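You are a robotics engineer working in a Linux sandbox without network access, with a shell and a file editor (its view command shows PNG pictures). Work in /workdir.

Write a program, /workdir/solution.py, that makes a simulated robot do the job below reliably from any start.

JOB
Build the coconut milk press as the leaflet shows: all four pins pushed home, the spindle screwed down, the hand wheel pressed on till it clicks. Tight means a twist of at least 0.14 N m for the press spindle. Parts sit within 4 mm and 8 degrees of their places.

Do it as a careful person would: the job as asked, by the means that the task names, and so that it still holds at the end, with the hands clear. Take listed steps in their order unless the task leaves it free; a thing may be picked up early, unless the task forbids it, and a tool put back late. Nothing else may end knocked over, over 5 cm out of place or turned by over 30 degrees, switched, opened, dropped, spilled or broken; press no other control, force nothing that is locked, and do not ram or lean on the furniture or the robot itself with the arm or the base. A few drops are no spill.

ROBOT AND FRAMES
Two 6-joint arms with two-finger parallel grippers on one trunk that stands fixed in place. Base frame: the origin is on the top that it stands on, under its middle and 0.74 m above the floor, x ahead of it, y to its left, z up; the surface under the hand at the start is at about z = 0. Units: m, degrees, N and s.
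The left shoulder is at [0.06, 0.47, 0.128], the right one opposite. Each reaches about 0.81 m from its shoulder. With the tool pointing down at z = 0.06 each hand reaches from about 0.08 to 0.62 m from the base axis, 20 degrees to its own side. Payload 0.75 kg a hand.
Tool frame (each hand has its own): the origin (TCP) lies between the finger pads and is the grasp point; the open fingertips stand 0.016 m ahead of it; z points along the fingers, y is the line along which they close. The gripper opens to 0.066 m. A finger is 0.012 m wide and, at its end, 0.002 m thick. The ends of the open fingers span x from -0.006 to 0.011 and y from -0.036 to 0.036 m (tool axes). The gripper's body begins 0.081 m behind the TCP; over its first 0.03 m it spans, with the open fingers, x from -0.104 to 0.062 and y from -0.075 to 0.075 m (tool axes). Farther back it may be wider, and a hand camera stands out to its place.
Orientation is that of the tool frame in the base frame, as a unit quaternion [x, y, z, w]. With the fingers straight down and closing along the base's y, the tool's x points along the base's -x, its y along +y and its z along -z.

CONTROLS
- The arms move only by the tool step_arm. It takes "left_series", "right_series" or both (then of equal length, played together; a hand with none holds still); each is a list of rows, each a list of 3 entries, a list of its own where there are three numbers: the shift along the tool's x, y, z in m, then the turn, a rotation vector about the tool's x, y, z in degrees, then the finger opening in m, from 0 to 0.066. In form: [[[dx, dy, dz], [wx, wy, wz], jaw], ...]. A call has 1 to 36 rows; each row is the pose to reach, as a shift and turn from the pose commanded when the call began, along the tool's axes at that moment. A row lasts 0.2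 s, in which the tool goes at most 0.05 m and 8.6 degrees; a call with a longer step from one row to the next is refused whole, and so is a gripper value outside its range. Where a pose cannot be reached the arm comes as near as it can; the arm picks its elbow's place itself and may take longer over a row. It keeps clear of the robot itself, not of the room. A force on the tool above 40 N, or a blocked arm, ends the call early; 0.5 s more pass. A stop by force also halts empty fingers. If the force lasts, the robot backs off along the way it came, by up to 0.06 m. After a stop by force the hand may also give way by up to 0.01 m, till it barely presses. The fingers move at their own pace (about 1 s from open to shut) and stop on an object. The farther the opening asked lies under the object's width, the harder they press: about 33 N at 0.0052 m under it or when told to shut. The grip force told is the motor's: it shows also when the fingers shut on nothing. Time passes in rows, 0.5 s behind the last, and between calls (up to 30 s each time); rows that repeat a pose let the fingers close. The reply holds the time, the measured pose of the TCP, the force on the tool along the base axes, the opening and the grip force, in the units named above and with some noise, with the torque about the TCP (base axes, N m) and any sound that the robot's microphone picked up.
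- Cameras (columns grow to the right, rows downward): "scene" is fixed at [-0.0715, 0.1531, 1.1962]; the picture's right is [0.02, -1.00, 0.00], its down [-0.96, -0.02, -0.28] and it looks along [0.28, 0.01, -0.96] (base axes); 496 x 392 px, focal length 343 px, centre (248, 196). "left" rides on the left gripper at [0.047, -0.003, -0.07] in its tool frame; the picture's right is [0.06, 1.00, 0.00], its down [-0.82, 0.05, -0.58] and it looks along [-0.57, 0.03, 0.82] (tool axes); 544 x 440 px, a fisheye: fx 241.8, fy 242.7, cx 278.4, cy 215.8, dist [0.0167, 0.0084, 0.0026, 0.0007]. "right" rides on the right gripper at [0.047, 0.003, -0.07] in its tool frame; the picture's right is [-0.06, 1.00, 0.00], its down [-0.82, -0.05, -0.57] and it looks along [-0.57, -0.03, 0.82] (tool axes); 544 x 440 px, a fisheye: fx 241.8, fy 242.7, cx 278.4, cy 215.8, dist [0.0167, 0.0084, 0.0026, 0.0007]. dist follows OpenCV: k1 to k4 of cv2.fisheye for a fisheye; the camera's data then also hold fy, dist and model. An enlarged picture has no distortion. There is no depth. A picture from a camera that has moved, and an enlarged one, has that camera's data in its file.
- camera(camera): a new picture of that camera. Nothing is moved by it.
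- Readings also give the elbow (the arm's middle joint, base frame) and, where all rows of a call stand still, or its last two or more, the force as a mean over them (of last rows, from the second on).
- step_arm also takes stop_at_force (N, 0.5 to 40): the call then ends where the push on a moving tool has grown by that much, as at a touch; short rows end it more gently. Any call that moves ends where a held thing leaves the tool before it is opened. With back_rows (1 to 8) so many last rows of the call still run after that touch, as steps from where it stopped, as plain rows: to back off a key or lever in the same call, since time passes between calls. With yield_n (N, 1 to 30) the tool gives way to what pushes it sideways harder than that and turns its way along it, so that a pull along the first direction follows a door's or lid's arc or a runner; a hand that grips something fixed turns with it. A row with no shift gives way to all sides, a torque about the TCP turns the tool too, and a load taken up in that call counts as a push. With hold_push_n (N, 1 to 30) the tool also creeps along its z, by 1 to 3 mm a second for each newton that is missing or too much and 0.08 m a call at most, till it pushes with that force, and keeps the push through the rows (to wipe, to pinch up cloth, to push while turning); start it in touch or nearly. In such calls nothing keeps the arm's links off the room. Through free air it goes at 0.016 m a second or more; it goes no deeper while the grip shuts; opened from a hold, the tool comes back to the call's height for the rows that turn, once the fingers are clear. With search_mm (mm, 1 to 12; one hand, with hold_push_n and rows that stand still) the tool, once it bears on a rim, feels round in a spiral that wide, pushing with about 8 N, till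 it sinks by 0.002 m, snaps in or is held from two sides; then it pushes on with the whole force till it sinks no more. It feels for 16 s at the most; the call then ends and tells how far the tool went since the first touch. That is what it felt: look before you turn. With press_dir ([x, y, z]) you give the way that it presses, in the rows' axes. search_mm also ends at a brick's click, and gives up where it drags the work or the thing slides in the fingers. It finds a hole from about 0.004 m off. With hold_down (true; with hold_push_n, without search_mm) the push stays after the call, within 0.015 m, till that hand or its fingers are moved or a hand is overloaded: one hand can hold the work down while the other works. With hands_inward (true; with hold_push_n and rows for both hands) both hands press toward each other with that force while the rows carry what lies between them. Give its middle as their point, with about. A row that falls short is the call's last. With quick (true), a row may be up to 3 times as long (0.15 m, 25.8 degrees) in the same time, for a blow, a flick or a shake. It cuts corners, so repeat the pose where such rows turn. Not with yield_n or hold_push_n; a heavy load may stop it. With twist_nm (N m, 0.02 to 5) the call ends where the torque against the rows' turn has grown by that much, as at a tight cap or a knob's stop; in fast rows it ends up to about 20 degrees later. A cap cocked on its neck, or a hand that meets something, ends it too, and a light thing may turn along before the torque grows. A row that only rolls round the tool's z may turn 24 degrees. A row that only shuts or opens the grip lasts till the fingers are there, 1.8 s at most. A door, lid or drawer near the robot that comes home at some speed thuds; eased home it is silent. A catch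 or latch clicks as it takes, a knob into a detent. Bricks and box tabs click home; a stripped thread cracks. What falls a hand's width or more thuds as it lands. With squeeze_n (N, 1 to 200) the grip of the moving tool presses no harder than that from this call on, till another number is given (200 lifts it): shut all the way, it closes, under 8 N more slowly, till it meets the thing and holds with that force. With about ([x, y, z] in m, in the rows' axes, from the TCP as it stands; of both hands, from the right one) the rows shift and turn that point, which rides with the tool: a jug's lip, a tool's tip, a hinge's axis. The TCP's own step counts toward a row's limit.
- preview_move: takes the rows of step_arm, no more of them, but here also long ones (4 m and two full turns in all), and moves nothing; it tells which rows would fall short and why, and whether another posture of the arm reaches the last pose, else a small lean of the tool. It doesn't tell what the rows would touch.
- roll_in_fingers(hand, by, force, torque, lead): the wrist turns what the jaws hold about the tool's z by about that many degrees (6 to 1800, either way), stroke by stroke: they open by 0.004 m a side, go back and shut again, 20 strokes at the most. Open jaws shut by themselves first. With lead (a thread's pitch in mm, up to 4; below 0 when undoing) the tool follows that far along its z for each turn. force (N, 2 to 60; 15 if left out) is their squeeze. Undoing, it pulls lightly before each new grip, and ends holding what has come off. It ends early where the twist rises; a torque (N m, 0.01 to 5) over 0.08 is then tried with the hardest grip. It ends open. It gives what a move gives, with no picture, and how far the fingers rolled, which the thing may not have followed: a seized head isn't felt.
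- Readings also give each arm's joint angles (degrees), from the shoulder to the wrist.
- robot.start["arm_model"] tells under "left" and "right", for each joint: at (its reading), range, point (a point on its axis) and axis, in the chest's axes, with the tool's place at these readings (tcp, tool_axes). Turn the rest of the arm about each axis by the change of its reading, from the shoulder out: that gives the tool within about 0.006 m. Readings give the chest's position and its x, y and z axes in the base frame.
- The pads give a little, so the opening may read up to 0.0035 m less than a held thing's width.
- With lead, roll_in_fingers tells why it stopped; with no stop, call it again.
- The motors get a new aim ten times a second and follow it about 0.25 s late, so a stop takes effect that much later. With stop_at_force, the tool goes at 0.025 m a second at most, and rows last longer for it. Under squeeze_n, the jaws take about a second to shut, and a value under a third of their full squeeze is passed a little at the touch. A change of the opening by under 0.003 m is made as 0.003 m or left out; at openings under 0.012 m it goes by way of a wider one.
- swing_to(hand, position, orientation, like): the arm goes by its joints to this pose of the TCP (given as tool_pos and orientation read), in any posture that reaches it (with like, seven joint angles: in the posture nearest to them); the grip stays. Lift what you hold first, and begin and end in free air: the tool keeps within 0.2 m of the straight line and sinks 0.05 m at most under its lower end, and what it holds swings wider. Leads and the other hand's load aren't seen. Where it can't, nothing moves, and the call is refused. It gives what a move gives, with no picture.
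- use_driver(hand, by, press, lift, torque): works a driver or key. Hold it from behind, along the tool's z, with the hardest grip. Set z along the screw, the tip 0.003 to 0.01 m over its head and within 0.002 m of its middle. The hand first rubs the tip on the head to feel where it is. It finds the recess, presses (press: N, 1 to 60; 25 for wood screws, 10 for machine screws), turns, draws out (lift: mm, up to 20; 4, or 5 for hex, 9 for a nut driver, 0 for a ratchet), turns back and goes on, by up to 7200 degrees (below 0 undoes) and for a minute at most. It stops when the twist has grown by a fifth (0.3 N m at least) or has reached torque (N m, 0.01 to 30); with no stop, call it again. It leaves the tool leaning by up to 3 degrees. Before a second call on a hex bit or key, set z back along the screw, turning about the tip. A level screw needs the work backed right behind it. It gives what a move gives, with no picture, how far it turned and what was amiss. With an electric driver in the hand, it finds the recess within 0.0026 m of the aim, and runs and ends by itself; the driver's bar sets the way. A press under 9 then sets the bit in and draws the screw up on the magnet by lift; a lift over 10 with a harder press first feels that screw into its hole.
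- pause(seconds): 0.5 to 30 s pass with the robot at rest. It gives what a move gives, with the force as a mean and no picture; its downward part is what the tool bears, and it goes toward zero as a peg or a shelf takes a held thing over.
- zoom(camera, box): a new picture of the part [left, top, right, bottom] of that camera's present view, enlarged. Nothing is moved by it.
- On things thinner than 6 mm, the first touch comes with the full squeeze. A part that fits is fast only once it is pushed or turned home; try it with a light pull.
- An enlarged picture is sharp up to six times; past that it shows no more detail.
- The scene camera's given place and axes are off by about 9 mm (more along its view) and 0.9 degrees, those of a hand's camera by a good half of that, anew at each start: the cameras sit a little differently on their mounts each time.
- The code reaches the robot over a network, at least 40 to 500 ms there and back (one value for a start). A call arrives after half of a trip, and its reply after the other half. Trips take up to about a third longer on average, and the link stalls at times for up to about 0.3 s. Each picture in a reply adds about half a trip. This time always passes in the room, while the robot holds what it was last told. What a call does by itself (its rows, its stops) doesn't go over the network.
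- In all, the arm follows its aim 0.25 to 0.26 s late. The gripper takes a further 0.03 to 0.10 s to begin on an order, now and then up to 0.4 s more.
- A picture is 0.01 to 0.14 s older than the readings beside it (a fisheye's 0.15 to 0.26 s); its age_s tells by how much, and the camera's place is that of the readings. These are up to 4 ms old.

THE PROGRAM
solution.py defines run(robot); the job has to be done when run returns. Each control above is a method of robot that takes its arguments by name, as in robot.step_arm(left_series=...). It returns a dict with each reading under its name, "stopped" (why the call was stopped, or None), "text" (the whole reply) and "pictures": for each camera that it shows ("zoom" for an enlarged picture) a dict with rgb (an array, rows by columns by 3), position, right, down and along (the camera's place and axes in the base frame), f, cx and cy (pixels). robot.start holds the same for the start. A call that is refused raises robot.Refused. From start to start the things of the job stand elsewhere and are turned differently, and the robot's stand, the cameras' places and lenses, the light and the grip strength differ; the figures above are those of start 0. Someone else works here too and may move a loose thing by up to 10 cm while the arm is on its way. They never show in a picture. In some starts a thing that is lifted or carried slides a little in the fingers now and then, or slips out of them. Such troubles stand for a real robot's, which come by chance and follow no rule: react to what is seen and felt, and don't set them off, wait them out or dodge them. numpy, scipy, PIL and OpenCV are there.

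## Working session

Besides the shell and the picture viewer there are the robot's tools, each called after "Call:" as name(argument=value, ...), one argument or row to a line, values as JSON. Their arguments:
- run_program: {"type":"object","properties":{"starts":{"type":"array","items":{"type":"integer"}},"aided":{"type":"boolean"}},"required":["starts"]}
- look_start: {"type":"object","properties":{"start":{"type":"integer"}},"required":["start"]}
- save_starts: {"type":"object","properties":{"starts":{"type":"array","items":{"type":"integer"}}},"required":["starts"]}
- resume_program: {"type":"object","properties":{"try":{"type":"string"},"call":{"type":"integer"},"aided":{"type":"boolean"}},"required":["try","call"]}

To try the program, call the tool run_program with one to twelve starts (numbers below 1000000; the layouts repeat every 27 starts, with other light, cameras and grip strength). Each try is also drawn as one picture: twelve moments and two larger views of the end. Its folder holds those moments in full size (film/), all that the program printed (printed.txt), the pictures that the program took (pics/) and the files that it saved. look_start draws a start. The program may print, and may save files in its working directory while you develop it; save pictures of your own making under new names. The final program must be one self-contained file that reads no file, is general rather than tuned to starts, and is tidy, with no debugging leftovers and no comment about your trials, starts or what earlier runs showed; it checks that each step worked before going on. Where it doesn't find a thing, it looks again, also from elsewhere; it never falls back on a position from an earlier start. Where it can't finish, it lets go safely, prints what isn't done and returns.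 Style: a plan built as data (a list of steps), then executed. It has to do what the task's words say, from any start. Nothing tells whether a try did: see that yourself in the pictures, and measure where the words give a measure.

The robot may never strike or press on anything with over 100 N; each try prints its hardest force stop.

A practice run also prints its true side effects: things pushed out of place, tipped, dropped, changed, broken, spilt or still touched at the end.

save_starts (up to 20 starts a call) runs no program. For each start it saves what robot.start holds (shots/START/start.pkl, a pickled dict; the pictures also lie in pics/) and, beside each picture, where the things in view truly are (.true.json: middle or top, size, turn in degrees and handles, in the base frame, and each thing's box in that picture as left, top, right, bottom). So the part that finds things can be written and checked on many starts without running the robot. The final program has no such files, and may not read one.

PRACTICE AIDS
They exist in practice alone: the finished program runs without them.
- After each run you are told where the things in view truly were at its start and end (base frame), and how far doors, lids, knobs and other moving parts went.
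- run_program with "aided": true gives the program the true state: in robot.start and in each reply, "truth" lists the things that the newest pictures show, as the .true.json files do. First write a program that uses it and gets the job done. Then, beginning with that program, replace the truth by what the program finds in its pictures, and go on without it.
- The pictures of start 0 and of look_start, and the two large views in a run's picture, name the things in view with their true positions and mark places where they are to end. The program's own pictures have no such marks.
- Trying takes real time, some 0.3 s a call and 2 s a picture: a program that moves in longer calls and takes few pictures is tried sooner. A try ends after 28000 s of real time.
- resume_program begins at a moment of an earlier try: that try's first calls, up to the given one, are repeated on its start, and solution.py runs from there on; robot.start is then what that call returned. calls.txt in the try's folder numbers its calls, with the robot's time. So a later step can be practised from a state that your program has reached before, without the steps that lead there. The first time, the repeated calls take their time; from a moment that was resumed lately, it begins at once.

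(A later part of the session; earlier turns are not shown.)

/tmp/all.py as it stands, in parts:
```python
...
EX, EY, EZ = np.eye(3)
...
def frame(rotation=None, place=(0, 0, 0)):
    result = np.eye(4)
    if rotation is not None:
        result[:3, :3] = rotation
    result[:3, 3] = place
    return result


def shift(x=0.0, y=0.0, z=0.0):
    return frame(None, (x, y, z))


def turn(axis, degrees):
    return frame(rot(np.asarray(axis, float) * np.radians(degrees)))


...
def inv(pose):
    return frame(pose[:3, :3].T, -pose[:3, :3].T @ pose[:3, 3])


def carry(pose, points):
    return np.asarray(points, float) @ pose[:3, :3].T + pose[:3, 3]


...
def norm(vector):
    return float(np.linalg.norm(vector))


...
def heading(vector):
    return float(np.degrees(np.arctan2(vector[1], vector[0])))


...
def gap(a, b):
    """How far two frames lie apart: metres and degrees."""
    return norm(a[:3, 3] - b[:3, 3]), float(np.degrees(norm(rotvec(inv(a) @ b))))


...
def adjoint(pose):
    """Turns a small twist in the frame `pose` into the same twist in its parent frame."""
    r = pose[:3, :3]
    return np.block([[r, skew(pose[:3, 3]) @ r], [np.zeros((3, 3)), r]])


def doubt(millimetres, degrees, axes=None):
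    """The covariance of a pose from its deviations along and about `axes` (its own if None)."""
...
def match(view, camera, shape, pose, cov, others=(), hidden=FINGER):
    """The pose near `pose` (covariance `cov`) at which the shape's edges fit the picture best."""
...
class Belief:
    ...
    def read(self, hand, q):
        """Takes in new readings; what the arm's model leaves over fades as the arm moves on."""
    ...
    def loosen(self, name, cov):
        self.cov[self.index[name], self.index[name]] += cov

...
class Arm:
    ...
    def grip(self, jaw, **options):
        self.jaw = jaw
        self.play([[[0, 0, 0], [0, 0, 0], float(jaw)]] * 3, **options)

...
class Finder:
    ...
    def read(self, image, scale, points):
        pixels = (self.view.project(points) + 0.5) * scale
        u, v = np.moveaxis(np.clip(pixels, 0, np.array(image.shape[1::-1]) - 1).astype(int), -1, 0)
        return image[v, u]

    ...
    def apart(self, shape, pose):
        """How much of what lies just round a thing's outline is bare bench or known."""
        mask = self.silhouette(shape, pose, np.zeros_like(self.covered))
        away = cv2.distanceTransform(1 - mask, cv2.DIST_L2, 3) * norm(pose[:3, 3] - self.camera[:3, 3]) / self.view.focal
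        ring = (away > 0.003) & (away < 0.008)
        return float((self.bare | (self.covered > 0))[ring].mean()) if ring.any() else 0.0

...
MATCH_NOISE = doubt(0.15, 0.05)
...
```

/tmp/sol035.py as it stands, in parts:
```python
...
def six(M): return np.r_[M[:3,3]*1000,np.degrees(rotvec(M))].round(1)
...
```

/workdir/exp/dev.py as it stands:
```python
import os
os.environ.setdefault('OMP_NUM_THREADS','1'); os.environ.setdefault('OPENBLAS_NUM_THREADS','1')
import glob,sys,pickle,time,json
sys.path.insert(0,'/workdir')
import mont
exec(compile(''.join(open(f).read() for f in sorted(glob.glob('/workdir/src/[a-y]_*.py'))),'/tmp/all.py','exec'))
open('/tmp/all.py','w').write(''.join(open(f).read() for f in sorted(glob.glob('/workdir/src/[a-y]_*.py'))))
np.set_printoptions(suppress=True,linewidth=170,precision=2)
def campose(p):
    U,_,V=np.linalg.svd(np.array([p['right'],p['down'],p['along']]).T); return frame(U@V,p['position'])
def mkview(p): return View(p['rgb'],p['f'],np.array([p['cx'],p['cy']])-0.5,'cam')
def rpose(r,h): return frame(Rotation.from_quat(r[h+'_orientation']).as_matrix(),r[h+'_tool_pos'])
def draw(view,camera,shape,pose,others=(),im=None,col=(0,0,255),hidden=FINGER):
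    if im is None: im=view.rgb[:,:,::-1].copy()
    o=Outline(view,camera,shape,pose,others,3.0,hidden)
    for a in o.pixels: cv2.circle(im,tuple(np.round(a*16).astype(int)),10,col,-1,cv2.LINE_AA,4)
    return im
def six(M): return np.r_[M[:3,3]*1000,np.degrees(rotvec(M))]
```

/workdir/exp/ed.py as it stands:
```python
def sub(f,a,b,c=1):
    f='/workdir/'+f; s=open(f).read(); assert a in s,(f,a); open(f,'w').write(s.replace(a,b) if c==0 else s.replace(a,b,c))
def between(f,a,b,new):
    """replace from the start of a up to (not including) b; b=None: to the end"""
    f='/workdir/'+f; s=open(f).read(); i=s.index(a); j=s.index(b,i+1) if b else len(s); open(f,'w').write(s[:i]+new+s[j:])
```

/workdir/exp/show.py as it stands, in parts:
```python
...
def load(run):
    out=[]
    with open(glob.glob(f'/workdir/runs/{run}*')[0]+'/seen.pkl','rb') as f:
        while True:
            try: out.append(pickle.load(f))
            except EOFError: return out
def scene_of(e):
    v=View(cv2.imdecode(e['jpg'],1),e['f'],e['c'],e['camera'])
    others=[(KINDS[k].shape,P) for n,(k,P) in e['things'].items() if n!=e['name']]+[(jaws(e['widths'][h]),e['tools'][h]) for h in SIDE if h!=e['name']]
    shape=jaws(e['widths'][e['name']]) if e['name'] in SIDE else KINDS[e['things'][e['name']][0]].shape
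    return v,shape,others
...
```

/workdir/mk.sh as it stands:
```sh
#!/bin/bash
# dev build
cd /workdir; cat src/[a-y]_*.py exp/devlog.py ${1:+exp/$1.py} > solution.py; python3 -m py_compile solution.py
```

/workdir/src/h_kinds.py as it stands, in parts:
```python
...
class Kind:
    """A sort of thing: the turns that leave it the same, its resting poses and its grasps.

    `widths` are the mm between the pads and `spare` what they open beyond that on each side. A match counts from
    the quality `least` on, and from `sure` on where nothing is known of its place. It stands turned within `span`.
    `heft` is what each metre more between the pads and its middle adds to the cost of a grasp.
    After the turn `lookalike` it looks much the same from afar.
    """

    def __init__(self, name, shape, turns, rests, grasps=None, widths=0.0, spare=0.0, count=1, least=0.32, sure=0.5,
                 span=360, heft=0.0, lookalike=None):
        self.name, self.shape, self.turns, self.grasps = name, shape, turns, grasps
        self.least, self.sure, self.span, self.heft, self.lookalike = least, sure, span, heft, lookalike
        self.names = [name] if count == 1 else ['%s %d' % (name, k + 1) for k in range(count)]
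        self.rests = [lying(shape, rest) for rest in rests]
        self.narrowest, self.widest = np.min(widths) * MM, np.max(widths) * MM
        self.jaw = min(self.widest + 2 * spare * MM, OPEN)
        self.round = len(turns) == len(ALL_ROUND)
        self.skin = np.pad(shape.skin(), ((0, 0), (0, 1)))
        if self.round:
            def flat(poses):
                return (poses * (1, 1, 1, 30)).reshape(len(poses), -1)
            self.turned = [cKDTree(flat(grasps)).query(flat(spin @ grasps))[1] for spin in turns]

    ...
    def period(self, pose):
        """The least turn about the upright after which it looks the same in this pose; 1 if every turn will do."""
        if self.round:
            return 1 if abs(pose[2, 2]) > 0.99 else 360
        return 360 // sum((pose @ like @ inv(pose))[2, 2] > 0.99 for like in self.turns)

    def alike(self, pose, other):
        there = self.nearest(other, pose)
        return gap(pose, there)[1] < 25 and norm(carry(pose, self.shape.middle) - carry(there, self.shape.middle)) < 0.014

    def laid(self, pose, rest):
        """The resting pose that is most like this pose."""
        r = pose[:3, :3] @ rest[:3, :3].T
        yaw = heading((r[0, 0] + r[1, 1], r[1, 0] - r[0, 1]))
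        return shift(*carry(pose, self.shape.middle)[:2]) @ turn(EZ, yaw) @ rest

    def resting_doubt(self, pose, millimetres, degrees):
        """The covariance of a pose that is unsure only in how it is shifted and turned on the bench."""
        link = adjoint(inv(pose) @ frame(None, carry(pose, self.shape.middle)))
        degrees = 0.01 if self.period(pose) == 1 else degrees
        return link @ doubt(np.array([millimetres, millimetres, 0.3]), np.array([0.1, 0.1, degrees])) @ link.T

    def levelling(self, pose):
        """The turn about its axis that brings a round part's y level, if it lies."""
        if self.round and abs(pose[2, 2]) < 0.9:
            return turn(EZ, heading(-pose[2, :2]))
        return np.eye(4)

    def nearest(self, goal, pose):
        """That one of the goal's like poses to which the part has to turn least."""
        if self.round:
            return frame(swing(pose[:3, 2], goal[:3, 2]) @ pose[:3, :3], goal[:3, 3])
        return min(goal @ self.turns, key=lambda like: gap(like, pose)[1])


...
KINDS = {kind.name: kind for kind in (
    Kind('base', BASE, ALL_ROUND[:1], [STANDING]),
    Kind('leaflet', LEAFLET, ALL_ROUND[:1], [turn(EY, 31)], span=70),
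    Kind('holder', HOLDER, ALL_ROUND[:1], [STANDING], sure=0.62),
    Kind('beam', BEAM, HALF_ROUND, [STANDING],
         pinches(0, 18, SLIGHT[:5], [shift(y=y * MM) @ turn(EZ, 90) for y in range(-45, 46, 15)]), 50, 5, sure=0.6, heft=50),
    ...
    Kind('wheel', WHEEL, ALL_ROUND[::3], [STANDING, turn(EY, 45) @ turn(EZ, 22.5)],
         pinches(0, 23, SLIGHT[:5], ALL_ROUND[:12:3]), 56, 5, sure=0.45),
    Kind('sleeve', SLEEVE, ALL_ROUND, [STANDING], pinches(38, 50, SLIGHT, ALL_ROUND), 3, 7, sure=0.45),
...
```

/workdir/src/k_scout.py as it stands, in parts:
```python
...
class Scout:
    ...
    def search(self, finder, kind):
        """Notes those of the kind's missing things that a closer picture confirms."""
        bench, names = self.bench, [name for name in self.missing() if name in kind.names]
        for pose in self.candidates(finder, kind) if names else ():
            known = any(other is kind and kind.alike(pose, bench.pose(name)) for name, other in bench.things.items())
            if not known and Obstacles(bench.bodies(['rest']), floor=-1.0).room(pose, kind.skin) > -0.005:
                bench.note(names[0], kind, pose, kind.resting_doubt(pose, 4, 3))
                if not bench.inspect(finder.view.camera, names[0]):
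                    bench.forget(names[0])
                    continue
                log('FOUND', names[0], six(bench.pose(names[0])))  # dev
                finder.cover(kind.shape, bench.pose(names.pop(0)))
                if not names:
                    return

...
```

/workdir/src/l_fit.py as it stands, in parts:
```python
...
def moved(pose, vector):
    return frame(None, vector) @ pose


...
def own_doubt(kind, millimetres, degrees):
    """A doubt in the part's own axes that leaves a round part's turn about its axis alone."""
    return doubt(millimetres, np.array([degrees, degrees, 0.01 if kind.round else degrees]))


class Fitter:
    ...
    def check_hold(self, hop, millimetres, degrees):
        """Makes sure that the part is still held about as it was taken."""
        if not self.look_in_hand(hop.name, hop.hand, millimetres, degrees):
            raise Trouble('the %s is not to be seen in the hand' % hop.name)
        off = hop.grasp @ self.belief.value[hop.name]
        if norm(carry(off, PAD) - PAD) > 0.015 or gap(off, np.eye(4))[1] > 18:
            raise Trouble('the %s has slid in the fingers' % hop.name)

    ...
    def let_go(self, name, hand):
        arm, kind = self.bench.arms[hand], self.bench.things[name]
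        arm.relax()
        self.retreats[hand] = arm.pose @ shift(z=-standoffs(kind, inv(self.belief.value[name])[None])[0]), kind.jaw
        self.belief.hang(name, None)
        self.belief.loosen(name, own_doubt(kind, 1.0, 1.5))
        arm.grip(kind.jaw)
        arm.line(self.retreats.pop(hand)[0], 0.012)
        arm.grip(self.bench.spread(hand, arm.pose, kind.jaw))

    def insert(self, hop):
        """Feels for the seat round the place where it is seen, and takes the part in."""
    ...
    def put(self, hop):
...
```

```bash
cd /workdir && for s in 0 3 7 13 9 11; do echo "== $s"; grep -E "DROPPED|TRUTH|FOUND|MISSING|TROUBLE|RELAID|FITTED|PURSUE|BAD|hops|GONE" runs/038_start$s/log.txt | awk '$1>95' | cut -c1-170 | grep -v "TRUTH pine.* 0$" | head -60; done
```

```text
== 0
100 DROPPED 0 wheel h 45 [402.9 567.9  14.9]
105 TRUTH hand wheel [0.417, 0.559, 0.015] -163.0 0
116 FOUND wheel [423.3 558.    0.    0.   -0.    5. ]
116 MISSING []
116 hops [('upright 1', 'l', None, 0.1, 10), ('upright 2', 'l', None, 0.6, 20)]
127 DROPPED 1 upright 1 h 35 [355.2 637.4  86.5]
131 TRUTH pine upright [0.408, 0.681, 0.013] 127.0 90
142 FOUND upright 1 [346.6 629.5  12.7 -28.3  86.6  28.3]
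142 MISSING []
142 hops [('upright 1', 'l', 'base', 8.6, 110), ('upright 1', 'l', None, 13.5, 110)]
144    see#125 left upright 1 q0.02 w374 s0.7 [ 0.1 -0.4 -0.1  0.   0.  -0. ] BAD
145    see#126 left upright 1 q0.03 w367 s1.0 [-0.4 -0.   0.4  0.  -0.1  0. ] BAD
146 PURSUE upright 1 q0.03 [-1.8  0.9  5.   0.3  0.3 90. ]
146 TROUBLE the upright 1 is not where it was
== 3
101 PURSUE upright 1 q0.14 [ 1.2  2.   0.6  0.2  0.3 90.2]
107 DROPPED 1 upright 1 h 36 [107.4 223.3  86.2]
112 TRUTH pine upright [0.065, 0.252, 0.015] -32.0 90
126 FOUND upright 1 [-12.5 297.7  14.7  81.3  45.7  45.7]
127 FOUND wheel [582.2 571.   -0.1  -0.    0.   -9.6]
127 MISSING []
127 hops [('upright 1', 'l', 'base', 8.1, 40)]
159 FITTED upright 1
159 TRUTH pine upright [0.395, -0.005, 0.102] -90.0 180
159 hops [('wheel', 'l', None, 0.9, 10)]
172 DROPPED 2 wheel h 37 [582.2 571.1  14.9]
177 TRUTH hand wheel [0.558, 0.565, 0.015] 91.0 0
191 FOUND wheel [553.4 568.4  -0.1  -0.    0.  -10.3]
191 MISSING []
191 hops [('sleeve', 'l', None, 4.2, 50), ('sleeve', 'r', None, 0.2, 0)]
202 DROPPED 3 sleeve h 26 [ 177.2 -247.    29.2]
207 TRUTH perforated sleeve [0.145, -0.213, 0.029] 5.0 0
221 FOUND sleeve [ 143.3 -213.2    0.2    0.    -0.    -0.5]
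221 MISSING []
221 hops [('plunger', 'l', None, 0.2, 10)]
231 TROUBLE the left arm was stopped in row 6 (left hand): the held thing left the tool; the commanded pose is now the measured one
233 hops [('disc', 'r', None, 0.4, 0)]
248 DROPPED 5 disc h 40 [ 401.6 -281.    15.1]
253 TRUTH drain disc [0.405, -0.283, 0.015] -11.0 0
269 FOUND disc [ 403.5 -281.4    0.1    0.    -0.    -0.5]
270 FOUND plunger [407.3 525.9   0.    0.1  -0.   -0.5]
270 MISSING []
270 hops [('pan', 'l', None, 5.9, 50), ('pan', 'r', None, 0.9, 0)]
283 DROPPED 6 pan h 30 [ 432.2 -128.2   11.1]
288 TRUTH spouted drip pan [0.434, -0.133, 0.011] -93.0 0
304 FOUND pan [ 447.6 -132.     0.1    0.    -0.    -2.7]
304 MISSING []
304 hops [('beam', 'l', None, 0.8, 0)]
316 DROPPED 7 beam h 43 [356.6 262.8  16.4]
321 TRUTH cross beam [0.357, 0.277, 0.016] 14.0 0
337 FOUND beam [352.8 279.2   0.1   0.1  -0.  -76.1]
337 MISSING []
337 hops [('spindle', 'l', None, 2.1, 80)]
350 DROPPED 8 spindle h 30 [605.2 377.6  12.4]
355 TRUTH press spindle [0.615, 0.359, 0.013] -31.0 81
371 FOUND spindle [617.8 320.3   5.5 -68.6  58.1  80.9]
371 MISSING []
371 hops [('wheel', 'l', None, 0.8, 10)]
385 DROPPED 9 wheel h 42 [553.2 568.3  14.8]
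390 TRUTH hand wheel [0.57, 0.573, 0.019] 78.0 44
433 FOUND wheel [ 166.3 -460.5    9.2   49.2   14.4  -96.5]
433 MISSING []
433 hops []
== 7
103 DROPPED 0 wheel h 36 [451.9 474.   15.1]
108 TRUTH hand wheel [0.485, 0.469, 0.015] -95.0 0
122 FOUND wheel [478.6 472.5  -0.1  -0.    0.1 -15.8]
122 MISSING []
122 hops [('upright 1', 'l', None, 0.2, 10), ('upright 2', 'l', None, 0.1, 10)]
128 PURSUE upright 2 q0.23 [-2.8  3.8 -1.2 -0.2 -0.2 89.5]
135 DROPPED 1 upright 2 h 39 [345.  547.   86.1]
139 TRUTH pine upright [0.291, 0.509, 0.026] -55.0 82
153 FOUND upright 2 [337.1 429.   -0.    0.    0.1 -10.8]
153 MISSING []
153 hops [('wheel', 'l', None, 0.7, 10)]
165 DROPPED 2 wheel h 43 [478.6 472.4  14.8]
170 TRUTH hand wheel [0.481, 0.485, 0.019] -162.0 44
186 FOUND wheel [483.8 479.2   9.2 -60.5  28.7 161.4]
186 MISSING []
186 hops [('wheel', 'l', None, 3.2, 20), ('wheel', 'l', None, 3.2, 20), ('wheel', 'l', None, 3.2, 20), ('wheel', 'l', None, 3.2, 20), ('wheel', 'l', None, 3.3, 20), ('whe
188    see#149 left wheel q0.31 w185 s2.2 [ 0.3 -1.5  0.5 -0.2  0.1  0.1] BAD
189    see#150 left wheel q0.31 w185 s2.2 [ 0.4 -1.5  0.5 -0.2  0.1  0.1] BAD
189 TROUBLE the wheel is not where it was
== 13
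101 DROPPED 0 wheel h 27 [367.5 543.7  15. ]
106 TRUTH hand wheel [0.403, 0.532, 0.015] -149.0 0
120 FOUND wheel [391.7 539.3  -0.1  -0.    0.  -23.7]
120 MISSING []
120 hops [('upright 1', 'l', None, 2.0, 10), ('upright 2', 'l', None, 1.3, 30)]
132 DROPPED 1 upright 2 h 27 [475.3 186.1  87. ]
137 TRUTH pine upright [0.488, 0.146, 0.042] 26.0 68
137 TRUTH pine upright [0.561, 0.14, 0.013] -177.0 90
141    see#117 scene upright 1 q0.12 w142 s0.9 [ 2.2  2.8  0.   0.  -0.  -3. ] BADJOLT
142    see#118 scene upright 1 q0.07 w298 s1.2 [-0.1 -0.1 -0.   0.  -0.   0. ] BAD
142 GONE upright 1
152 FOUND upright 1 [549.8 234.8  13.1  66.3  71.3 -66.1]
192 MISSING ['upright 2']
192 hops [('wheel', 'l', None, 0.4, 0)]
205 DROPPED 2 wheel h 28 [391.7 539.3  14.8]
210 TRUTH hand wheel [0.409, 0.543, 0.015] -151.0 0
224 FOUND wheel [397.6 551.2  -0.1  -0.    0.  -26.4]
224 MISSING []
224 hops [('sleeve', 'l', None, 1.0, 30), ('sleeve', 'r', None, 0.2, 0)]
236 DROPPED 3 sleeve h 27 [ 241.3 -111.6   29.5]
241 TRUTH perforated sleeve [0.213, -0.127, 0.029] -140.0 0
255 FOUND sleeve [ 213.4 -124.     0.2    0.1    0.    -0.5]
255 MISSING []
255 hops [('plunger', 'l', None, 0.6, 10)]
268 DROPPED 4 plunger h 29 [588.9 324.2  34.9]
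273 TRUTH wooden plunger [0.591, 0.314, 0.035] 37.0 0
287 FOUND plunger [583.4 324.    0.    0.1  -0.   -0.5]
287 MISSING []
287 hops [('disc', 'r', None, 0.3, 0)]
298 DROPPED 5 disc h 28 [ 405.7 -272.5   15.1]
303 TRUTH drain disc [0.403, -0.279, 0.015] -14.0 0
317 FOUND disc [ 406.1 -272.7   -0.     0.     0.    -0.5]
317 MISSING []
317 hops [('pan', 'l', None, 5.3, 40), ('pan', 'r', None, 0.8, 10)]
329 DROPPED 6 pan h 43 [ 441.8 -132.9   11. ]
334 TRUTH spouted drip pan [0.44, -0.141, 0.011] -88.0 0
348 FOUND pan [ 456.4 -132.9   -0.     0.1    0.     3.2]
348 MISSING []
348 hops [('beam', 'l', None, 1.5, 10)]
359 DROPPED 7 beam h 30 [359.5 263.2  16.3]
364 TRUTH cross beam [0.367, 0.258, 0.016] 3.0 0
378 FOUND beam [360.6 264.2   0.1   0.1   0.1 -85.8]
378 MISSING []
378 hops [('spindle', 'l', None, 0.8, 80), ('spindle', 'r', None, 2.3, 70)]
388 DROPPED 8 spindle h 44 [122.8 122.8  12.9]
393 TRUTH press spindle [0.123, 0.129, 0.013] 170.0 81
407 FOUND spindle [ 99.4 168.6   5.6  43.9  71.8 -51.8]
407 MISSING []
407 hops [('wheel', 'l', None, 0.5, 0)]
418 DROPPED 9 wheel h 38 [397.5 551.2  14.8]
422 TRUTH hand wheel [0.412, 0.544, 0.015] -158.0 0
436 FOUND wheel [400.5 551.9  -0.2  -0.    0.   11.8]
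436 MISSING []
== 9
103 DROPPED 0 wheel h 34 [264.9 266.8  15. ]
108 TRUTH hand wheel [0.252, 0.269, 0.015] 47.0 0
122 FOUND wheel [254.9 268.7  -0.    0.    0.   -9.7]
122 MISSING []
122 hops [('upright 1', 'l', None, 0.2, 10), ('upright 2', 'l', None, 1.5, 30)]
136 DROPPED 1 upright 1 h 34 [385.1 448.   86.2]
140 TRUTH pine upright [0.457, 0.444, 0.013] 95.0 90
154 FOUND upright 1 [374.9 436.2  12.7  -3.7  89.9   3.7]
154 MISSING []
154 hops [('upright 1', 'l', 'base', 8.3, 60), ('upright 1', 'l', None, 13.3, 70)]
204 FITTED upright 1
204 hops [('wheel', 'l', None, 0.4, 0)]
215 DROPPED 2 wheel h 34 [255.  268.6  15. ]
220 TRUTH hand wheel [0.263, 0.257, 0.015] 41.0 0
234 FOUND wheel [265.9 257.   -0.1   0.    0.  -15.3]
234 MISSING []
234 hops [('sleeve', 'l', None, 1.6, 30), ('sleeve', 'r', None, 0.1, 0)]
246 DROPPED 3 sleeve h 43 [ 103.5 -162.4   29.3]
251 TRUTH perforated sleeve [0.131, -0.196, 0.029] 47.0 0
265 FOUND sleeve [ 130.8 -196.5    0.     0.    -0.    -0.5]
265 MISSING []
265 hops [('plunger', 'l', None, 0.1, 0), ('plunger', 'r', None, 3.4, 50)]
276 DROPPED 4 plunger h 36 [160.7 233.5  35.2]
281 TRUTH wooden plunger [0.153, 0.245, 0.035] -91.0 0
295 FOUND plunger [155.2 245.3  -0.    0.1  -0.   -0.5]
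295 MISSING []
295 hops [('disc', 'r', None, 0.4, 10)]
307 DROPPED 5 disc h 30 [ 405.7 -278.3   15.1]
312 TRUTH drain disc [0.406, -0.277, 0.015] -122.0 0
326 FOUND disc [ 406.1 -278.6    0.1    0.    -0.    -0.5]
326 MISSING []
326 hops [('pan', 'l', None, 2.8, 30), ('pan', 'r', None, 0.6, 0)]
337 DROPPED 6 pan h 45 [ 372.1 -128.7   11.2]
342 TRUTH spouted drip pan [0.371, -0.132, 0.011] 99.0 0
356 FOUND pan [ 355.6 -135.2    0.     0.1    0.  -170.9]
356 MISSING []
356 hops [('beam', 'l', None, 3.2, 30)]
370 DROPPED 7 beam h 45 [639.2 327.7  16.2]
375 TRUTH cross beam [0.646, 0.332, 0.016] 100.0 0
389 FOUND beam [649.5 330.2   0.2   0.1  -0.1   9.3]
389 MISSING []
389 hops [('spindle', 'l', None, 2.7, 50)]
402 DROPPED 8 spindle h 45 [487.1 144.7  12.6]
407 TRUTH press spindle [0.49, 0.12, 0.013] -35.0 81
421 FOUND spindle [492.9  75.5   5.6 -63.1  61.8  74.4]
421 MISSING []
421 hops [('wheel', 'l', None, 0.6, 10)]
437 DROPPED 9 wheel h 38 [265.9 257.1  15. ]
442 TRUTH hand wheel [0.258, 0.269, 0.019] 36.0 44
456 FOUND wheel [261.9 258.    9.1 -33.5  42.5 114.2]
456 MISSING []
456 hops [('wheel', 'l', None, 3.6, 20), ('wheel', 'l', None, 3.6, 20), ('wheel', 'l', None, 3.6, 20), ('wheel', 'l', None, 3.5, 20), ('wheel', 'l', None, 3.5, 20), ('whe
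479 RELAID wheel [ 98.9 139.1   0.2   0.2  -0.1 134.8]
479 TRUTH hand wheel [0.097, 0.138, 0.015] 56.0 0
== 11
104 DROPPED 0 wheel h 31 [348.7 581.8  15.2]
108 TRUTH hand wheel [0.349, 0.602, 0.019] -107.0 44
122 FOUND wheel [357.1 595.1   9.1 -52.   34.2 147.6]
122 MISSING []
122 hops [('wheel', 'l', None, 3.5, 30), ('wheel', 'l', None, 3.5, 30), ('wheel', 'l', None, 3.5, 30), ('wheel', 'l', None, 3.5, 30), ('wheel', 'l', None, 3.5, 30), ('whe
144 RELAID wheel [160.5 260.    0.7   0.1   0.2 135.1]
144 TRUTH hand wheel [0.159, 0.26, 0.015] -124.0 0
144 hops [('upright 1', 'l', None, 0.9, 10), ('upright 2', 'l', None, 0.1, 0), ('upright 2', 'r', None, 4.7, 60)]
147 PURSUE upright 2 q0.25 [ 1.6 -0.1 -2.1  0.2  0.7 89.8]
151 PURSUE upright 2 q0.31 [ 2.5  0.3 -1.1  0.2  0.2 90.6]
159 DROPPED 1 upright 2 h 40 [ 58.5 237.8  86.6]
164 TRUTH pine upright [0.089, 0.341, 0.015] 37.0 90
178 FOUND upright 2 [159.  392.   15.   83.  -41.5 -41.4]
178 MISSING []
178 hops [('upright 2', 'l', 'base', 6.3, 50)]
189 TROUBLE the upright 2 has slid in the fingers
197 hops [('upright 2', 'l', 'base', 3.2, 30)]
200 PURSUE upright 2 q0.19 [-3.7 -7.8 -6.8 -2.4  2.4 91.1]
204 PURSUE upright 2 q0.25 [ 1.6 -2.8  2.2 -0.1  0.3 90.1]
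207 TROUBLE the hand missed the upright 2
209 hops [('upright 2', 'l', 'base', 4.0, 40)]
212    see#153 left upright 2 q0.17 w206 s1.3 [ 1.2  1.3 -1.7  0.2  1.7  0.7] BAD
213    see#154 left upright 2 q0.16 w216 s1.3 [ 1.   1.3 -1.8  0.2  1.8  0.7] BAD
214 PURSUE upright 2 q0.07 [-0.4  6.2 -5.2  4.2 -3.9 87.8]
214 TROUBLE the upright 2 is not where it was
214 hops [('wheel', 'l', None, 0.7, 10)]
226 DROPPED 2 wheel h 44 [165.8 257.9  15. ]
231 TRUTH hand wheel [0.162, 0.264, 0.019] -162.0 44
245 FOUND upright 2 [384.1 624.3  15.   89.9  -6.5  -6.5]
263 FOUND wheel [169.8 253.    9.1 -51.   34.7 145.9]
263 MISSING []
263 hops [('wheel', 'l', None, 4.2, 30), ('wheel', 'l', None, 4.2, 30), ('wheel', 'l', None, 4.2, 30), ('wheel', 'l', None, 4.2, 30), ('wheel', 'l', None, 4.2, 30), ('whe
268    see#219 left wheel q0.11 w184 s1.0 [ 0.5 -0.3  0.3 -0.1  0.   0.1] BAD
269    see#220 left wheel q0.11 w184 s1.0 [ 0.5 -0.4  0.2 -0.  -0.   0.1] BAD
269 TROUBLE the wheel is not where it was
```

```bash
cd /workdir && grep -E "upright" runs/038_start7/log.txt | cut -c1-170 | head -40; cat exp/show.py; python3 exp/show.py 038_start7 1 148 149; cp /tmp/a.png /tmp/b.png; python3 exp/show.py 038_start11 1 218 219; python3 -c "
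import cv2,numpy as np
a,b=cv2.imread('/tmp/a.png'),cv2.imread('/tmp/b.png'); w=max(a.shape[1],b.shape[1])
cv2.imwrite('/tmp/a.png',np.vstack([np.pad(x,((0,0),(0,w-x.shape[1]),(0,0))) for x in (b,a)]))"
```

```text
64       find upright m0.79 q0.75 s0.65 t1.00 [334.8 424.    0.4]
64       find upright m0.56 q0.47 s0.57 t1.00 [325.3 404.6   0.1]
64       find upright m0.68 q0.71 s0.56 t1.00 [343.8 545.3   0.1]
64       find upright m0.76 q0.75 s0.56 t1.00 [335.3 425.2  -0.4]
64       find upright m0.45 q0.41 s0.54 t1.00 [336.  426.2   0.2]
64       find upright m0.33 q0.27 s0.38 t1.00 [325.1 400.7  12.7]
64       find upright m0.34 q0.28 s0.44 t1.00 [398.4 548.8  14.9]
65    see#38 scene upright 1 q0.73 w282 s1.2 [ 0.7  0.8  0.2  0.   0.1 -0.7] 
65 FOUND upright 1 [335.7 424.4   0.    0.    0.1 -38.5]
66    see#39 scene upright 2 q0.73 w301 s1.1 [ 2.1  0.2  0.1  0.1 -0.  -0.2] 
66 FOUND upright 2 [345.2 546.8   0.    0.1   0.   35.4]
112    see#76 scene upright 1 q0.74 w125 s0.3 [-0.   0.1  0.   0.   0.   0. ] 
112    see#77 scene upright 2 q0.73 w146 s0.1 [ 0. -0.  0.  0.  0. -0.] 
121    see#88 scene upright 1 q0.76 w119 s0.3 [0.  0.1 0.  0.  0.  0. ] 
121    see#89 scene upright 2 q0.74 w136 s0.1 [ 0.  0.  0. -0.  0. -0.] 
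122 hops [('upright 1', 'l', None, 0.2, 10), ('upright 2', 'l', None, 0.1, 10)]
124    see#94 left upright 2 q0.62 w219 s3.3 [-1.6 -0.5  1.6 -0.  -0.1  0.4] 
127    see#95 left upright 2 q0.50 w277 s1.5 [-0.2 -0.1 -0.3 -0.1 -0.   0. ] 
128 PURSUE upright 2 q0.23 [-2.8  3.8 -1.2 -0.2 -0.2 89.5]
135 DROPPED 1 upright 2 h 39 [345.  547.   86.1]
139 TRUTH pine upright [0.291, 0.509, 0.026] -55.0 82
139 TRUTH pine upright [0.342, 0.423, 0.086] -128.0 0
143    see#103 scene upright 1 q0.75 w131 s0.2 [-0. -0.  0.  0.  0.  0.] 
152    see#115 scene upright 1 q0.77 w116 s0.3 [-0.   0.1  0.   0.   0.   0. ] 
152       find upright m0.50 q0.75 s0.26 t0.63 [335.5 426.   -0.2]
152       find upright m0.46 q0.74 s0.22 t0.60 [335.2 424.4   0.4]
152       find upright m0.45 q0.62 s0.21 t0.71 [337.5 430.3  -0.1]
152       find upright m0.46 q0.30 s0.53 t1.00 [224.5 500.8  12.6]
152       find upright m0.39 q0.29 s0.39 t1.00 [206.9 486.   12.5]
152       find upright m0.42 q0.27 s0.50 t1.00 [384.1 563.6  14.6]
152       find upright m0.41 q0.28 s0.49 t1.00 [353.3 558.   14.9]
153    see#120 scene upright 2 q0.56 w223 s0.9 [-0.6 -1.3 -0.   0.   0.1 -0.6] 
153 FOUND upright 2 [337.1 429.   -0.    0.    0.1 -10.8]
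exec(open('/workdir/exp/dev.py').read())
def load(run):
    out=[]
    with open(glob.glob(f'/workdir/runs/{run}*')[0]+'/seen.pkl','rb') as f:
        while True:
            try: out.append(pickle.load(f))
            except EOFError: return out
def scene_of(e):
    v=View(cv2.imdecode(e['jpg'],1),e['f'],e['c'],e['camera'])
    others=[(KINDS[k].shape,P) for n,(k,P) in e['things'].items() if n!=e['name']]+[(jaws(e['widths'][h]),e['tools'][h]) for h in SIDE if h!=e['name']]
    shape=jaws(e['widths'][e['name']]) if e['name'] in SIDE else KINDS[e['things'][e['name']][0]].shape
    return v,shape,others
if __name__=='__main__':
    S=load(sys.argv[1]); ims=[]; ks=[int(k) for k in sys.argv[3:]]
    for k in ks:
        e=S[k]; v,shape,others=scene_of(e); hid=ROBOT if e['name'] in SIDE else FINGER
        im=draw(v,e['cam'],shape,e['prior'],others,col=(255,200,0),hidden=hid) if gap(e['prior'],e['found'])[0]>0.002 else None
        ims.append(draw(v,e['cam'],shape,e['found'],others,im,hidden=hid))
    mont.mont(ims,min(len(ims),3 if len(ims)<7 else 4),scale=float(sys.argv[2]),labels=['%d %s %.2f'%(k,S[k]['name'],S[k]['q']) for k in ks])
```

View /tmp/a.png

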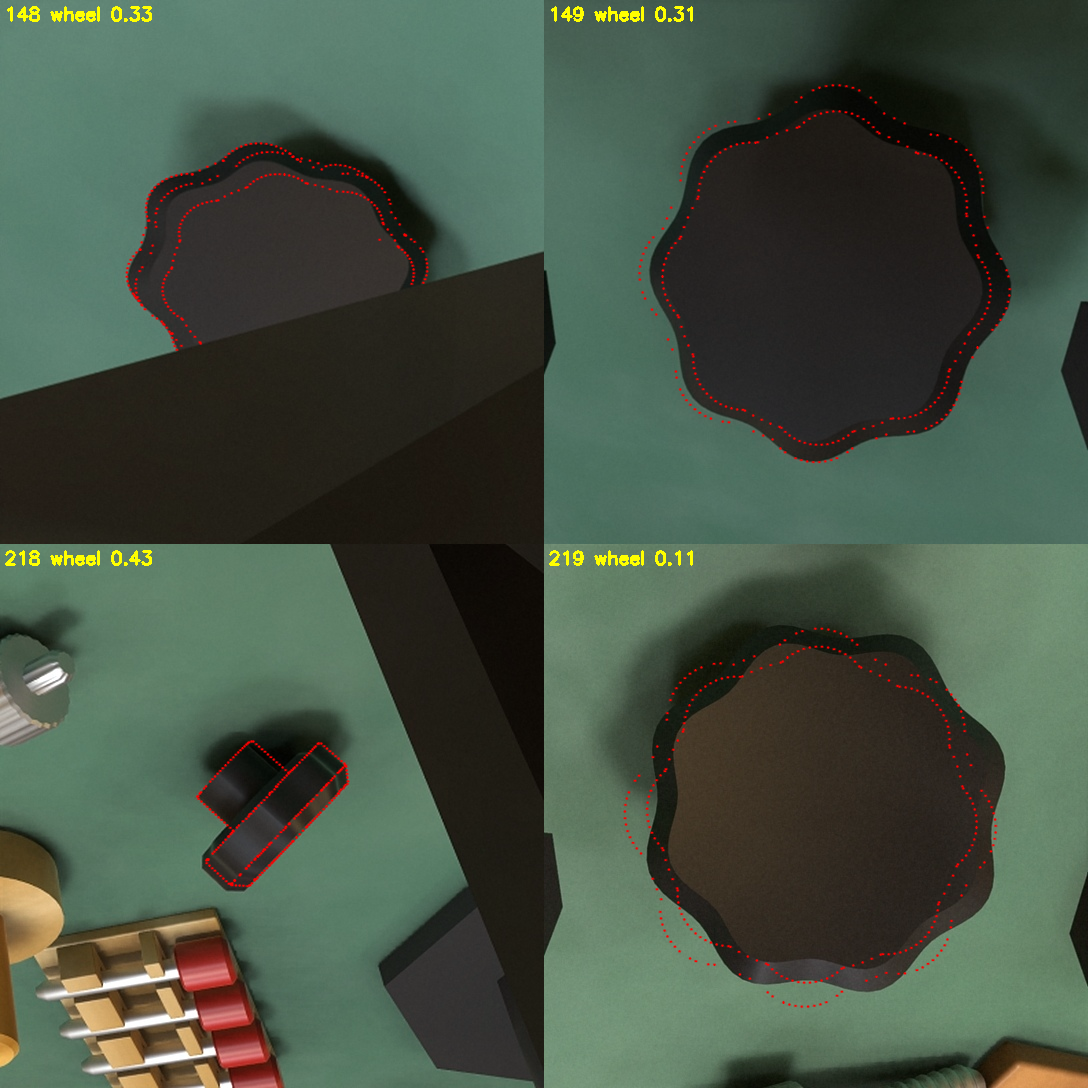

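```bash
cd /workdir && awk '$1>=178 && $1<=214' runs/038_start11/log.txt | cut -c1-150 | grep -v "  find"; python3 exp/show.py 038_start11 0.6 $(awk '$1>=178 && $1<=213' runs/038_start11/log.txt | grep -o "see#[0-9]*" | tr -d 'se#' | tr '\n' ' ')
```

```text
178    see#145 scene upright 2 q0.69 w326 s1.1 [ 0.2  0.5  0.1  0.1 -0.1  0. ] 
178 FOUND upright 2 [159.  392.   15.   83.  -41.5 -41.4]
178 MISSING []
178 CHECKPOINT 2 call 178 clock 403.7 cpu 64 rss ['423328']
178 hops [('upright 2', 'l', 'base', 6.3, 50)]
178 go left 3 [117.   3. 133. -16.  82. -18.] 0.022
181    see#146 left upright 2 q0.84 w322 s2.3 [-0.   0.7 -0.  -0.2  0.   0. ] 
184    see#147 left upright 2 q0.86 w309 s0.8 [ 0.1  0.2  0.  -0.   0.  -0. ] 
186 at grasp [-0.9  0.3  0.1  0.   0.2  0. ]
187 gripped 0.025 33.2
189    see#148 left upright 2 q0.78 w250 s1.6 [  2.  -17.4   2.5  -8.2  -0.8   0.1] JOLT
189 TROUBLE the upright 2 has slid in the fingers
190    see#149 left upright 2 q0.79 w240 s0.0 [-0.   0.1  0.   0.   0.  -0.1] 
190 go left 4 [-34.  20. 106.  28.  84.  37.] 0.022
193    see#150 left upright 2 q0.60 w260 s3.1 [ -1.  -31.8  -1.1 -15.3   0.7   1. ] JOLT
193      off [ 2.2  2.5 -3.6] [1.1, 0.5, 0.6]
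195 SOUND ['heard: thud']
197 hops [('upright 2', 'l', 'base', 3.2, 30)]
197 go left 2 [-35.  17. 100.  25.  90.  42.] 0.022
199    see#151 left upright 2 q0.40 w330 s2.4 [-1.9 -0.1  0.4  0.9  0.8 -2.8] 
200 PURSUE upright 2 q0.19 [-3.7 -7.8 -6.8 -2.4  2.4 91.1]
203    see#152 left upright 2 q0.36 w319 s0.7 [-0.5  0.  -0.8  0.2  0.9  0.3] JOLT
204 PURSUE upright 2 q0.25 [ 1.6 -2.8  2.2 -0.1  0.3 90.1]
206 at grasp [ 0.   0.1 -0.6  0.1  0.  -0.3]
207 gripped 0.0 26.1
207 TROUBLE the hand missed the upright 2
209 hops [('upright 2', 'l', 'base', 4.0, 40)]
209 go left 4 [ -33.   10.  106.   22.   81. -137.] 0.022
212    see#153 left upright 2 q0.17 w206 s1.3 [ 1.2  1.3 -1.7  0.2  1.7  0.7] BAD
213    see#154 left upright 2 q0.16 w216 s1.3 [ 1.   1.3 -1.8  0.2  1.8  0.7] BAD
214 PURSUE upright 2 q0.07 [-0.4  6.2 -5.2  4.2 -3.9 87.8]
214 TROUBLE the upright 2 is not where it was
214 hops [('wheel', 'l', None, 0.7, 10)]
214 go left 3 [ 61.  -5. 130.   3.  65.  16.] 0.022
```

View /tmp/a.png

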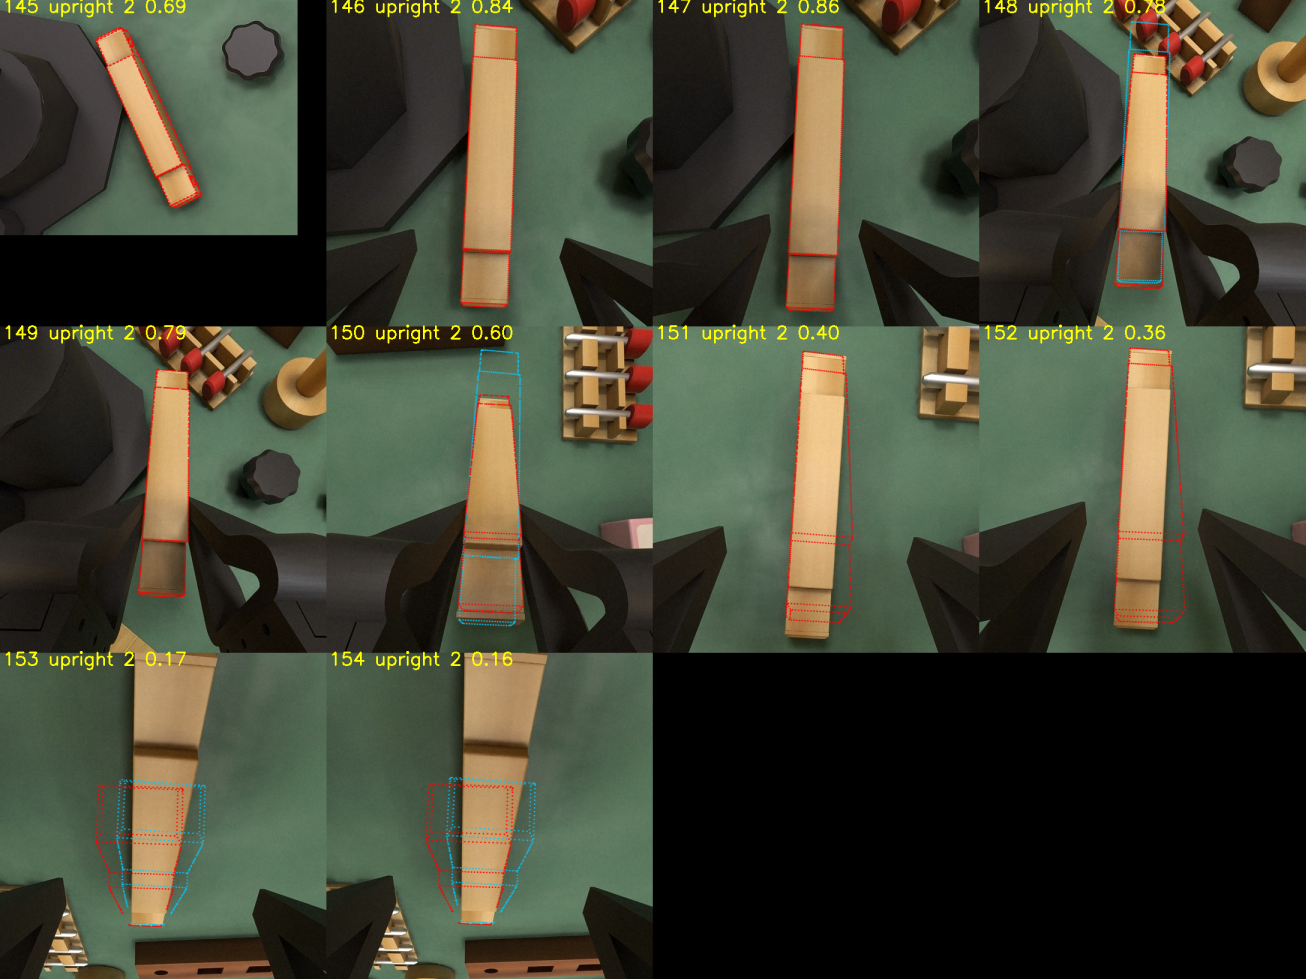

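```bash
cd /workdir && python3 - <<'E'
exec(open('/workdir/exp/ed.py').read())
sub('src/h_kinds.py','''    After the turn `lookalike` it looks much the same from afar.
''','''    After the turn `lookalike` it looks much the same from afar. Tipped over, it `rolls` so many degrees about its axis.
''')
sub('src/h_kinds.py','''span=360, heft=0.0, lookalike=None):
        self.name, self.shape, self.turns, self.grasps = name, shape, turns, grasps
        self.least, self.sure, self.span, self.heft, self.lookalike = least, sure, span, heft, lookalike
''','''span=360, heft=0.0, lookalike=None, rolls=0.0):
        self.name, self.shape, self.turns, self.grasps, self.least, self.sure = name, shape, turns, grasps, least, sure
        self.span, self.heft, self.lookalike, self.rolls = span, heft, lookalike, rolls
''')
between('src/h_kinds.py','    def laid(self','    def levelling','''    def laid(self, pose, rest):
        """The pose, resting in this way, that is most like the given one."""
        r = pose[:3, :3] @ rest[:3, :3].T
        yaw = heading((r[0, 0] + r[1, 1], r[1, 0] - r[0, 1])) if rest[2, 2] > 0.8 else heading(pose[:2, 2]) - heading(rest[:2, 2])
        return shift(*carry(pose, self.shape.middle)[:2]) @ turn(EZ, yaw) @ rest

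    def fallen(self, pose):
        """The resting pose into which it falls from this one."""
        return self.laid(*max(((like, rest) for like in pose @ self.turns for rest in self.rests),
                              key=lambda pair: pair[0][2, :3] @ pair[1][2, :3]))

    def resting_doubt(self, pose, millimetres, degrees):
        """The covariance of a pose that is unsure only in how it is shifted, turned and rolled on the bench."""
        link = adjoint(inv(pose) @ frame(None, carry(pose, self.shape.middle)))
        degrees = 0.01 if self.period(pose) == 1 else degrees
        rolled = doubt(0.0, EZ * self.rolls * (pose[2, 2] < 0.8))
        return link @ doubt(np.array([millimetres, millimetres, 0.3]), np.array([0.1, 0.1, degrees])) @ link.T + rolled

''')
sub('src/h_kinds.py',"56, 5, sure=0.45),","56, 5, sure=0.45, rolls=10),")
sub('src/k_scout.py','''            known = any(other is kind and kind.alike(pose, bench.pose(name)) for name, other in bench.things.items())
''','''            known = any(other is kind and kind.apart(pose, bench.pose(name)) < 0.014 for name, other in bench.things.items())
''')
between('src/h_kinds.py','    def alike(self','    def laid','''    def apart(self, pose, other):
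        return norm(carry(pose, self.shape.middle) - carry(other, self.shape.middle))

    def alike(self, pose, other):
        there = self.nearest(other, pose)
        return gap(pose, there)[1] < 25 and self.apart(pose, there) < 0.014

''')
sub('src/l_fit.py','''        self.belief.loosen(name, own_doubt(kind, 1.0, 1.5))
        arm.grip(kind.jaw)
''','''        self.belief.loosen(name, own_doubt(kind, 1.0, 1.5))
        if name not in self.left_in:
            pose = kind.fallen(self.bench.pose(name))
            self.belief.put(name, pose, kind.resting_doubt(pose, 3, 3))
        arm.grip(kind.jaw)
''')
sub('src/l_fit.py',"off = hop.grasp @ self.belief.value[hop.name]\n        if norm","off = self.belief.value[hop.name] @ hop.grasp\n        if norm")
E
grep -n "def apart\|\.apart(" src/*.py
cat > /tmp/t2.py <<'E'
exec(open('/workdir/exp/show.py').read().split("if __name__")[0])
K=KINDS['wheel']
for run,ks in (('038_start7',(147,148,149)),('038_start11',(217,218,219))):
    S=load(run)
    for k in ks:
        e=S[k]
        if e['name']!='wheel': continue
        v,shape,others=scene_of(e)
        for mm in (0,8):
            m=match(v,e['cam'],shape,e['prior'],e['cov']+MATCH_NOISE+K.resting_doubt(e['prior'],mm,mm),others)
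            print(run,k,mm,'%.2f -> %.2f s%.1f'%(e['q'],m.quality,m.surprise),six(inv(e['prior'])@m.pose))
for n,K in KINDS.items():
    for r in K.rests:
        P=shift(0.3,0.1)@turn(EZ,40)@r
        for like in K.turns[[0,-1]]:
            Q=K.fallen(moved(P@like@turn(EX,5),0.01*EZ)); print(n,K.alike(P,Q),six(inv(K.nearest(P,Q))@Q))
E
python3 /tmp/t2.py
```

```text
src/h_kinds.py:59:    def apart(self, pose, other):
src/h_kinds.py:64:        return gap(pose, there)[1] < 25 and self.apart(pose, there) < 0.014
src/i_find.py:157:    def apart(self, shape, pose):
src/i_find.py:175:                    merit = found.quality * tint * self.apart(kind.shape, found.pose) + score / 3
src/k_scout.py:86:            known = any(other is kind and kind.apart(pose, bench.pose(name)) < 0.014 for name, other in bench.things.items())
038_start7 148 0 0.33 -> 0.35 s0.2 [ 0.09  0.39 -0.16  0.15 -0.03  0.72]
038_start7 148 8 0.33 -> 0.37 s2.5 [ -1.59  -3.43   0.63 -11.35   4.68   0.43]
038_start7 149 0 0.31 -> 0.32 s2.2 [ 0.28 -1.48  0.48 -0.23  0.08  0.36]
038_start7 149 8 0.31 -> 0.63 s3.6 [ -1.86  -7.26   0.4  -14.58   5.74   0.17]
038_start11 218 0 0.43 -> 0.43 s0.7 [ 0.43  0.91  0.09 -0.36  0.07  4.72]
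038_start11 218 8 0.43 -> 0.46 s0.8 [ 0.38  1.05  0.12 -0.53  0.1   3.94]
038_start11 219 0 0.11 -> 0.13 s1.4 [ 0.59 -0.22  0.51 -0.02 -0.03 -1.09]
038_start11 219 8 0.11 -> 0.70 s2.5 [ -0.01  -2.81   0.31  -0.06  -0.01 -23.66]
base True [ 0.   -2.16  0.    0.    0.   -0.  ]
base True [ 0.   -2.16  0.    0.    0.   -0.  ]
leaflet True [-0.12 -6.38 -0.07  1.33  0.   -2.21]
leaflet True [-0.12 -6.38 -0.07  1.33  0.   -2.21]
holder True [ 0.   -1.21  0.    0.    0.   -0.  ]
holder True [ 0.   -1.21  0.    0.    0.   -0.  ]
beam True [ 0.   -1.39  0.    0.    0.   -0.  ]
beam True [ 0.   -1.39  0.    0.    0.   -0.  ]
rest True [ 0.   -0.77  0.    0.    0.   -0.  ]
rest True [ 0.   -0.77  0.    0.    0.   -0.  ]
pin True [-0.   -0.    0.    5.   -0.02 -0.  ]
pin True [-0.01 -0.01  0.07  4.82 -0.02  0.  ]
upright True [ 0.  -7.5  0.   0.   0.  -0. ]
upright True [ 0.   7.5  0.   0.   0.  -0. ]
upright True [ 0.  0.  0.  5.  0. -0.]
upright True [ 0.  0.  0. -5. -0. -0.]
upright True [ 0.    0.   -0.33  0.   -0.   -0.  ]
upright True [ 0.   -0.   -0.33  0.    0.   -0.  ]
pan True [ 0.   -0.96  0.    0.    0.   -0.  ]
pan True [ 0.   -0.96  0.    0.    0.   -0.  ]
disc True [-0.   -1.31  0.   -0.   -0.    0.  ]
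disc True [-0.   -1.31  0.   -0.   -0.    0.  ]
plunger True [-0.   -3.05  0.   -0.   -0.    0.  ]
plunger True [-0.   -3.05  0.   -0.   -0.    0.  ]
wheel True [ 0.   -1.31  0.    0.    0.   -0.  ]
wheel True [ 0.   -1.31  0.    0.    0.    0.  ]
wheel True [ 0.23 -0.14  0.27  4.12 -1.71 -4.46]
wheel True [-0.2   0.12 -0.23  4.41 -1.83 -4.77]
sleeve True [-0.   -2.53  0.   -0.   -0.    0.  ]
sleeve True [-0.   -2.53  0.   -0.   -0.    0.  ]
cup True [-0.   -1.48  0.   -0.   -0.    0.  ]
cup True [-0.   -1.48  0.   -0.   -0.    0.  ]
spindle True [ 0.   -0.    0.    5.    0.04 -0.  ]
spindle True [-0.03  0.01 -0.16  4.85  0.03  0.  ]
```

```bash
cd /workdir && sed -i 's/def apart(self, shape, pose)/def isolation(self, shape, pose)/; s/self\.apart(kind.shape, found.pose)/self.isolation(kind.shape, found.pose)/' src/i_find.py && ./mk.sh && cp solution.py /tmp/sol039.py
```

```text
(no output)
```

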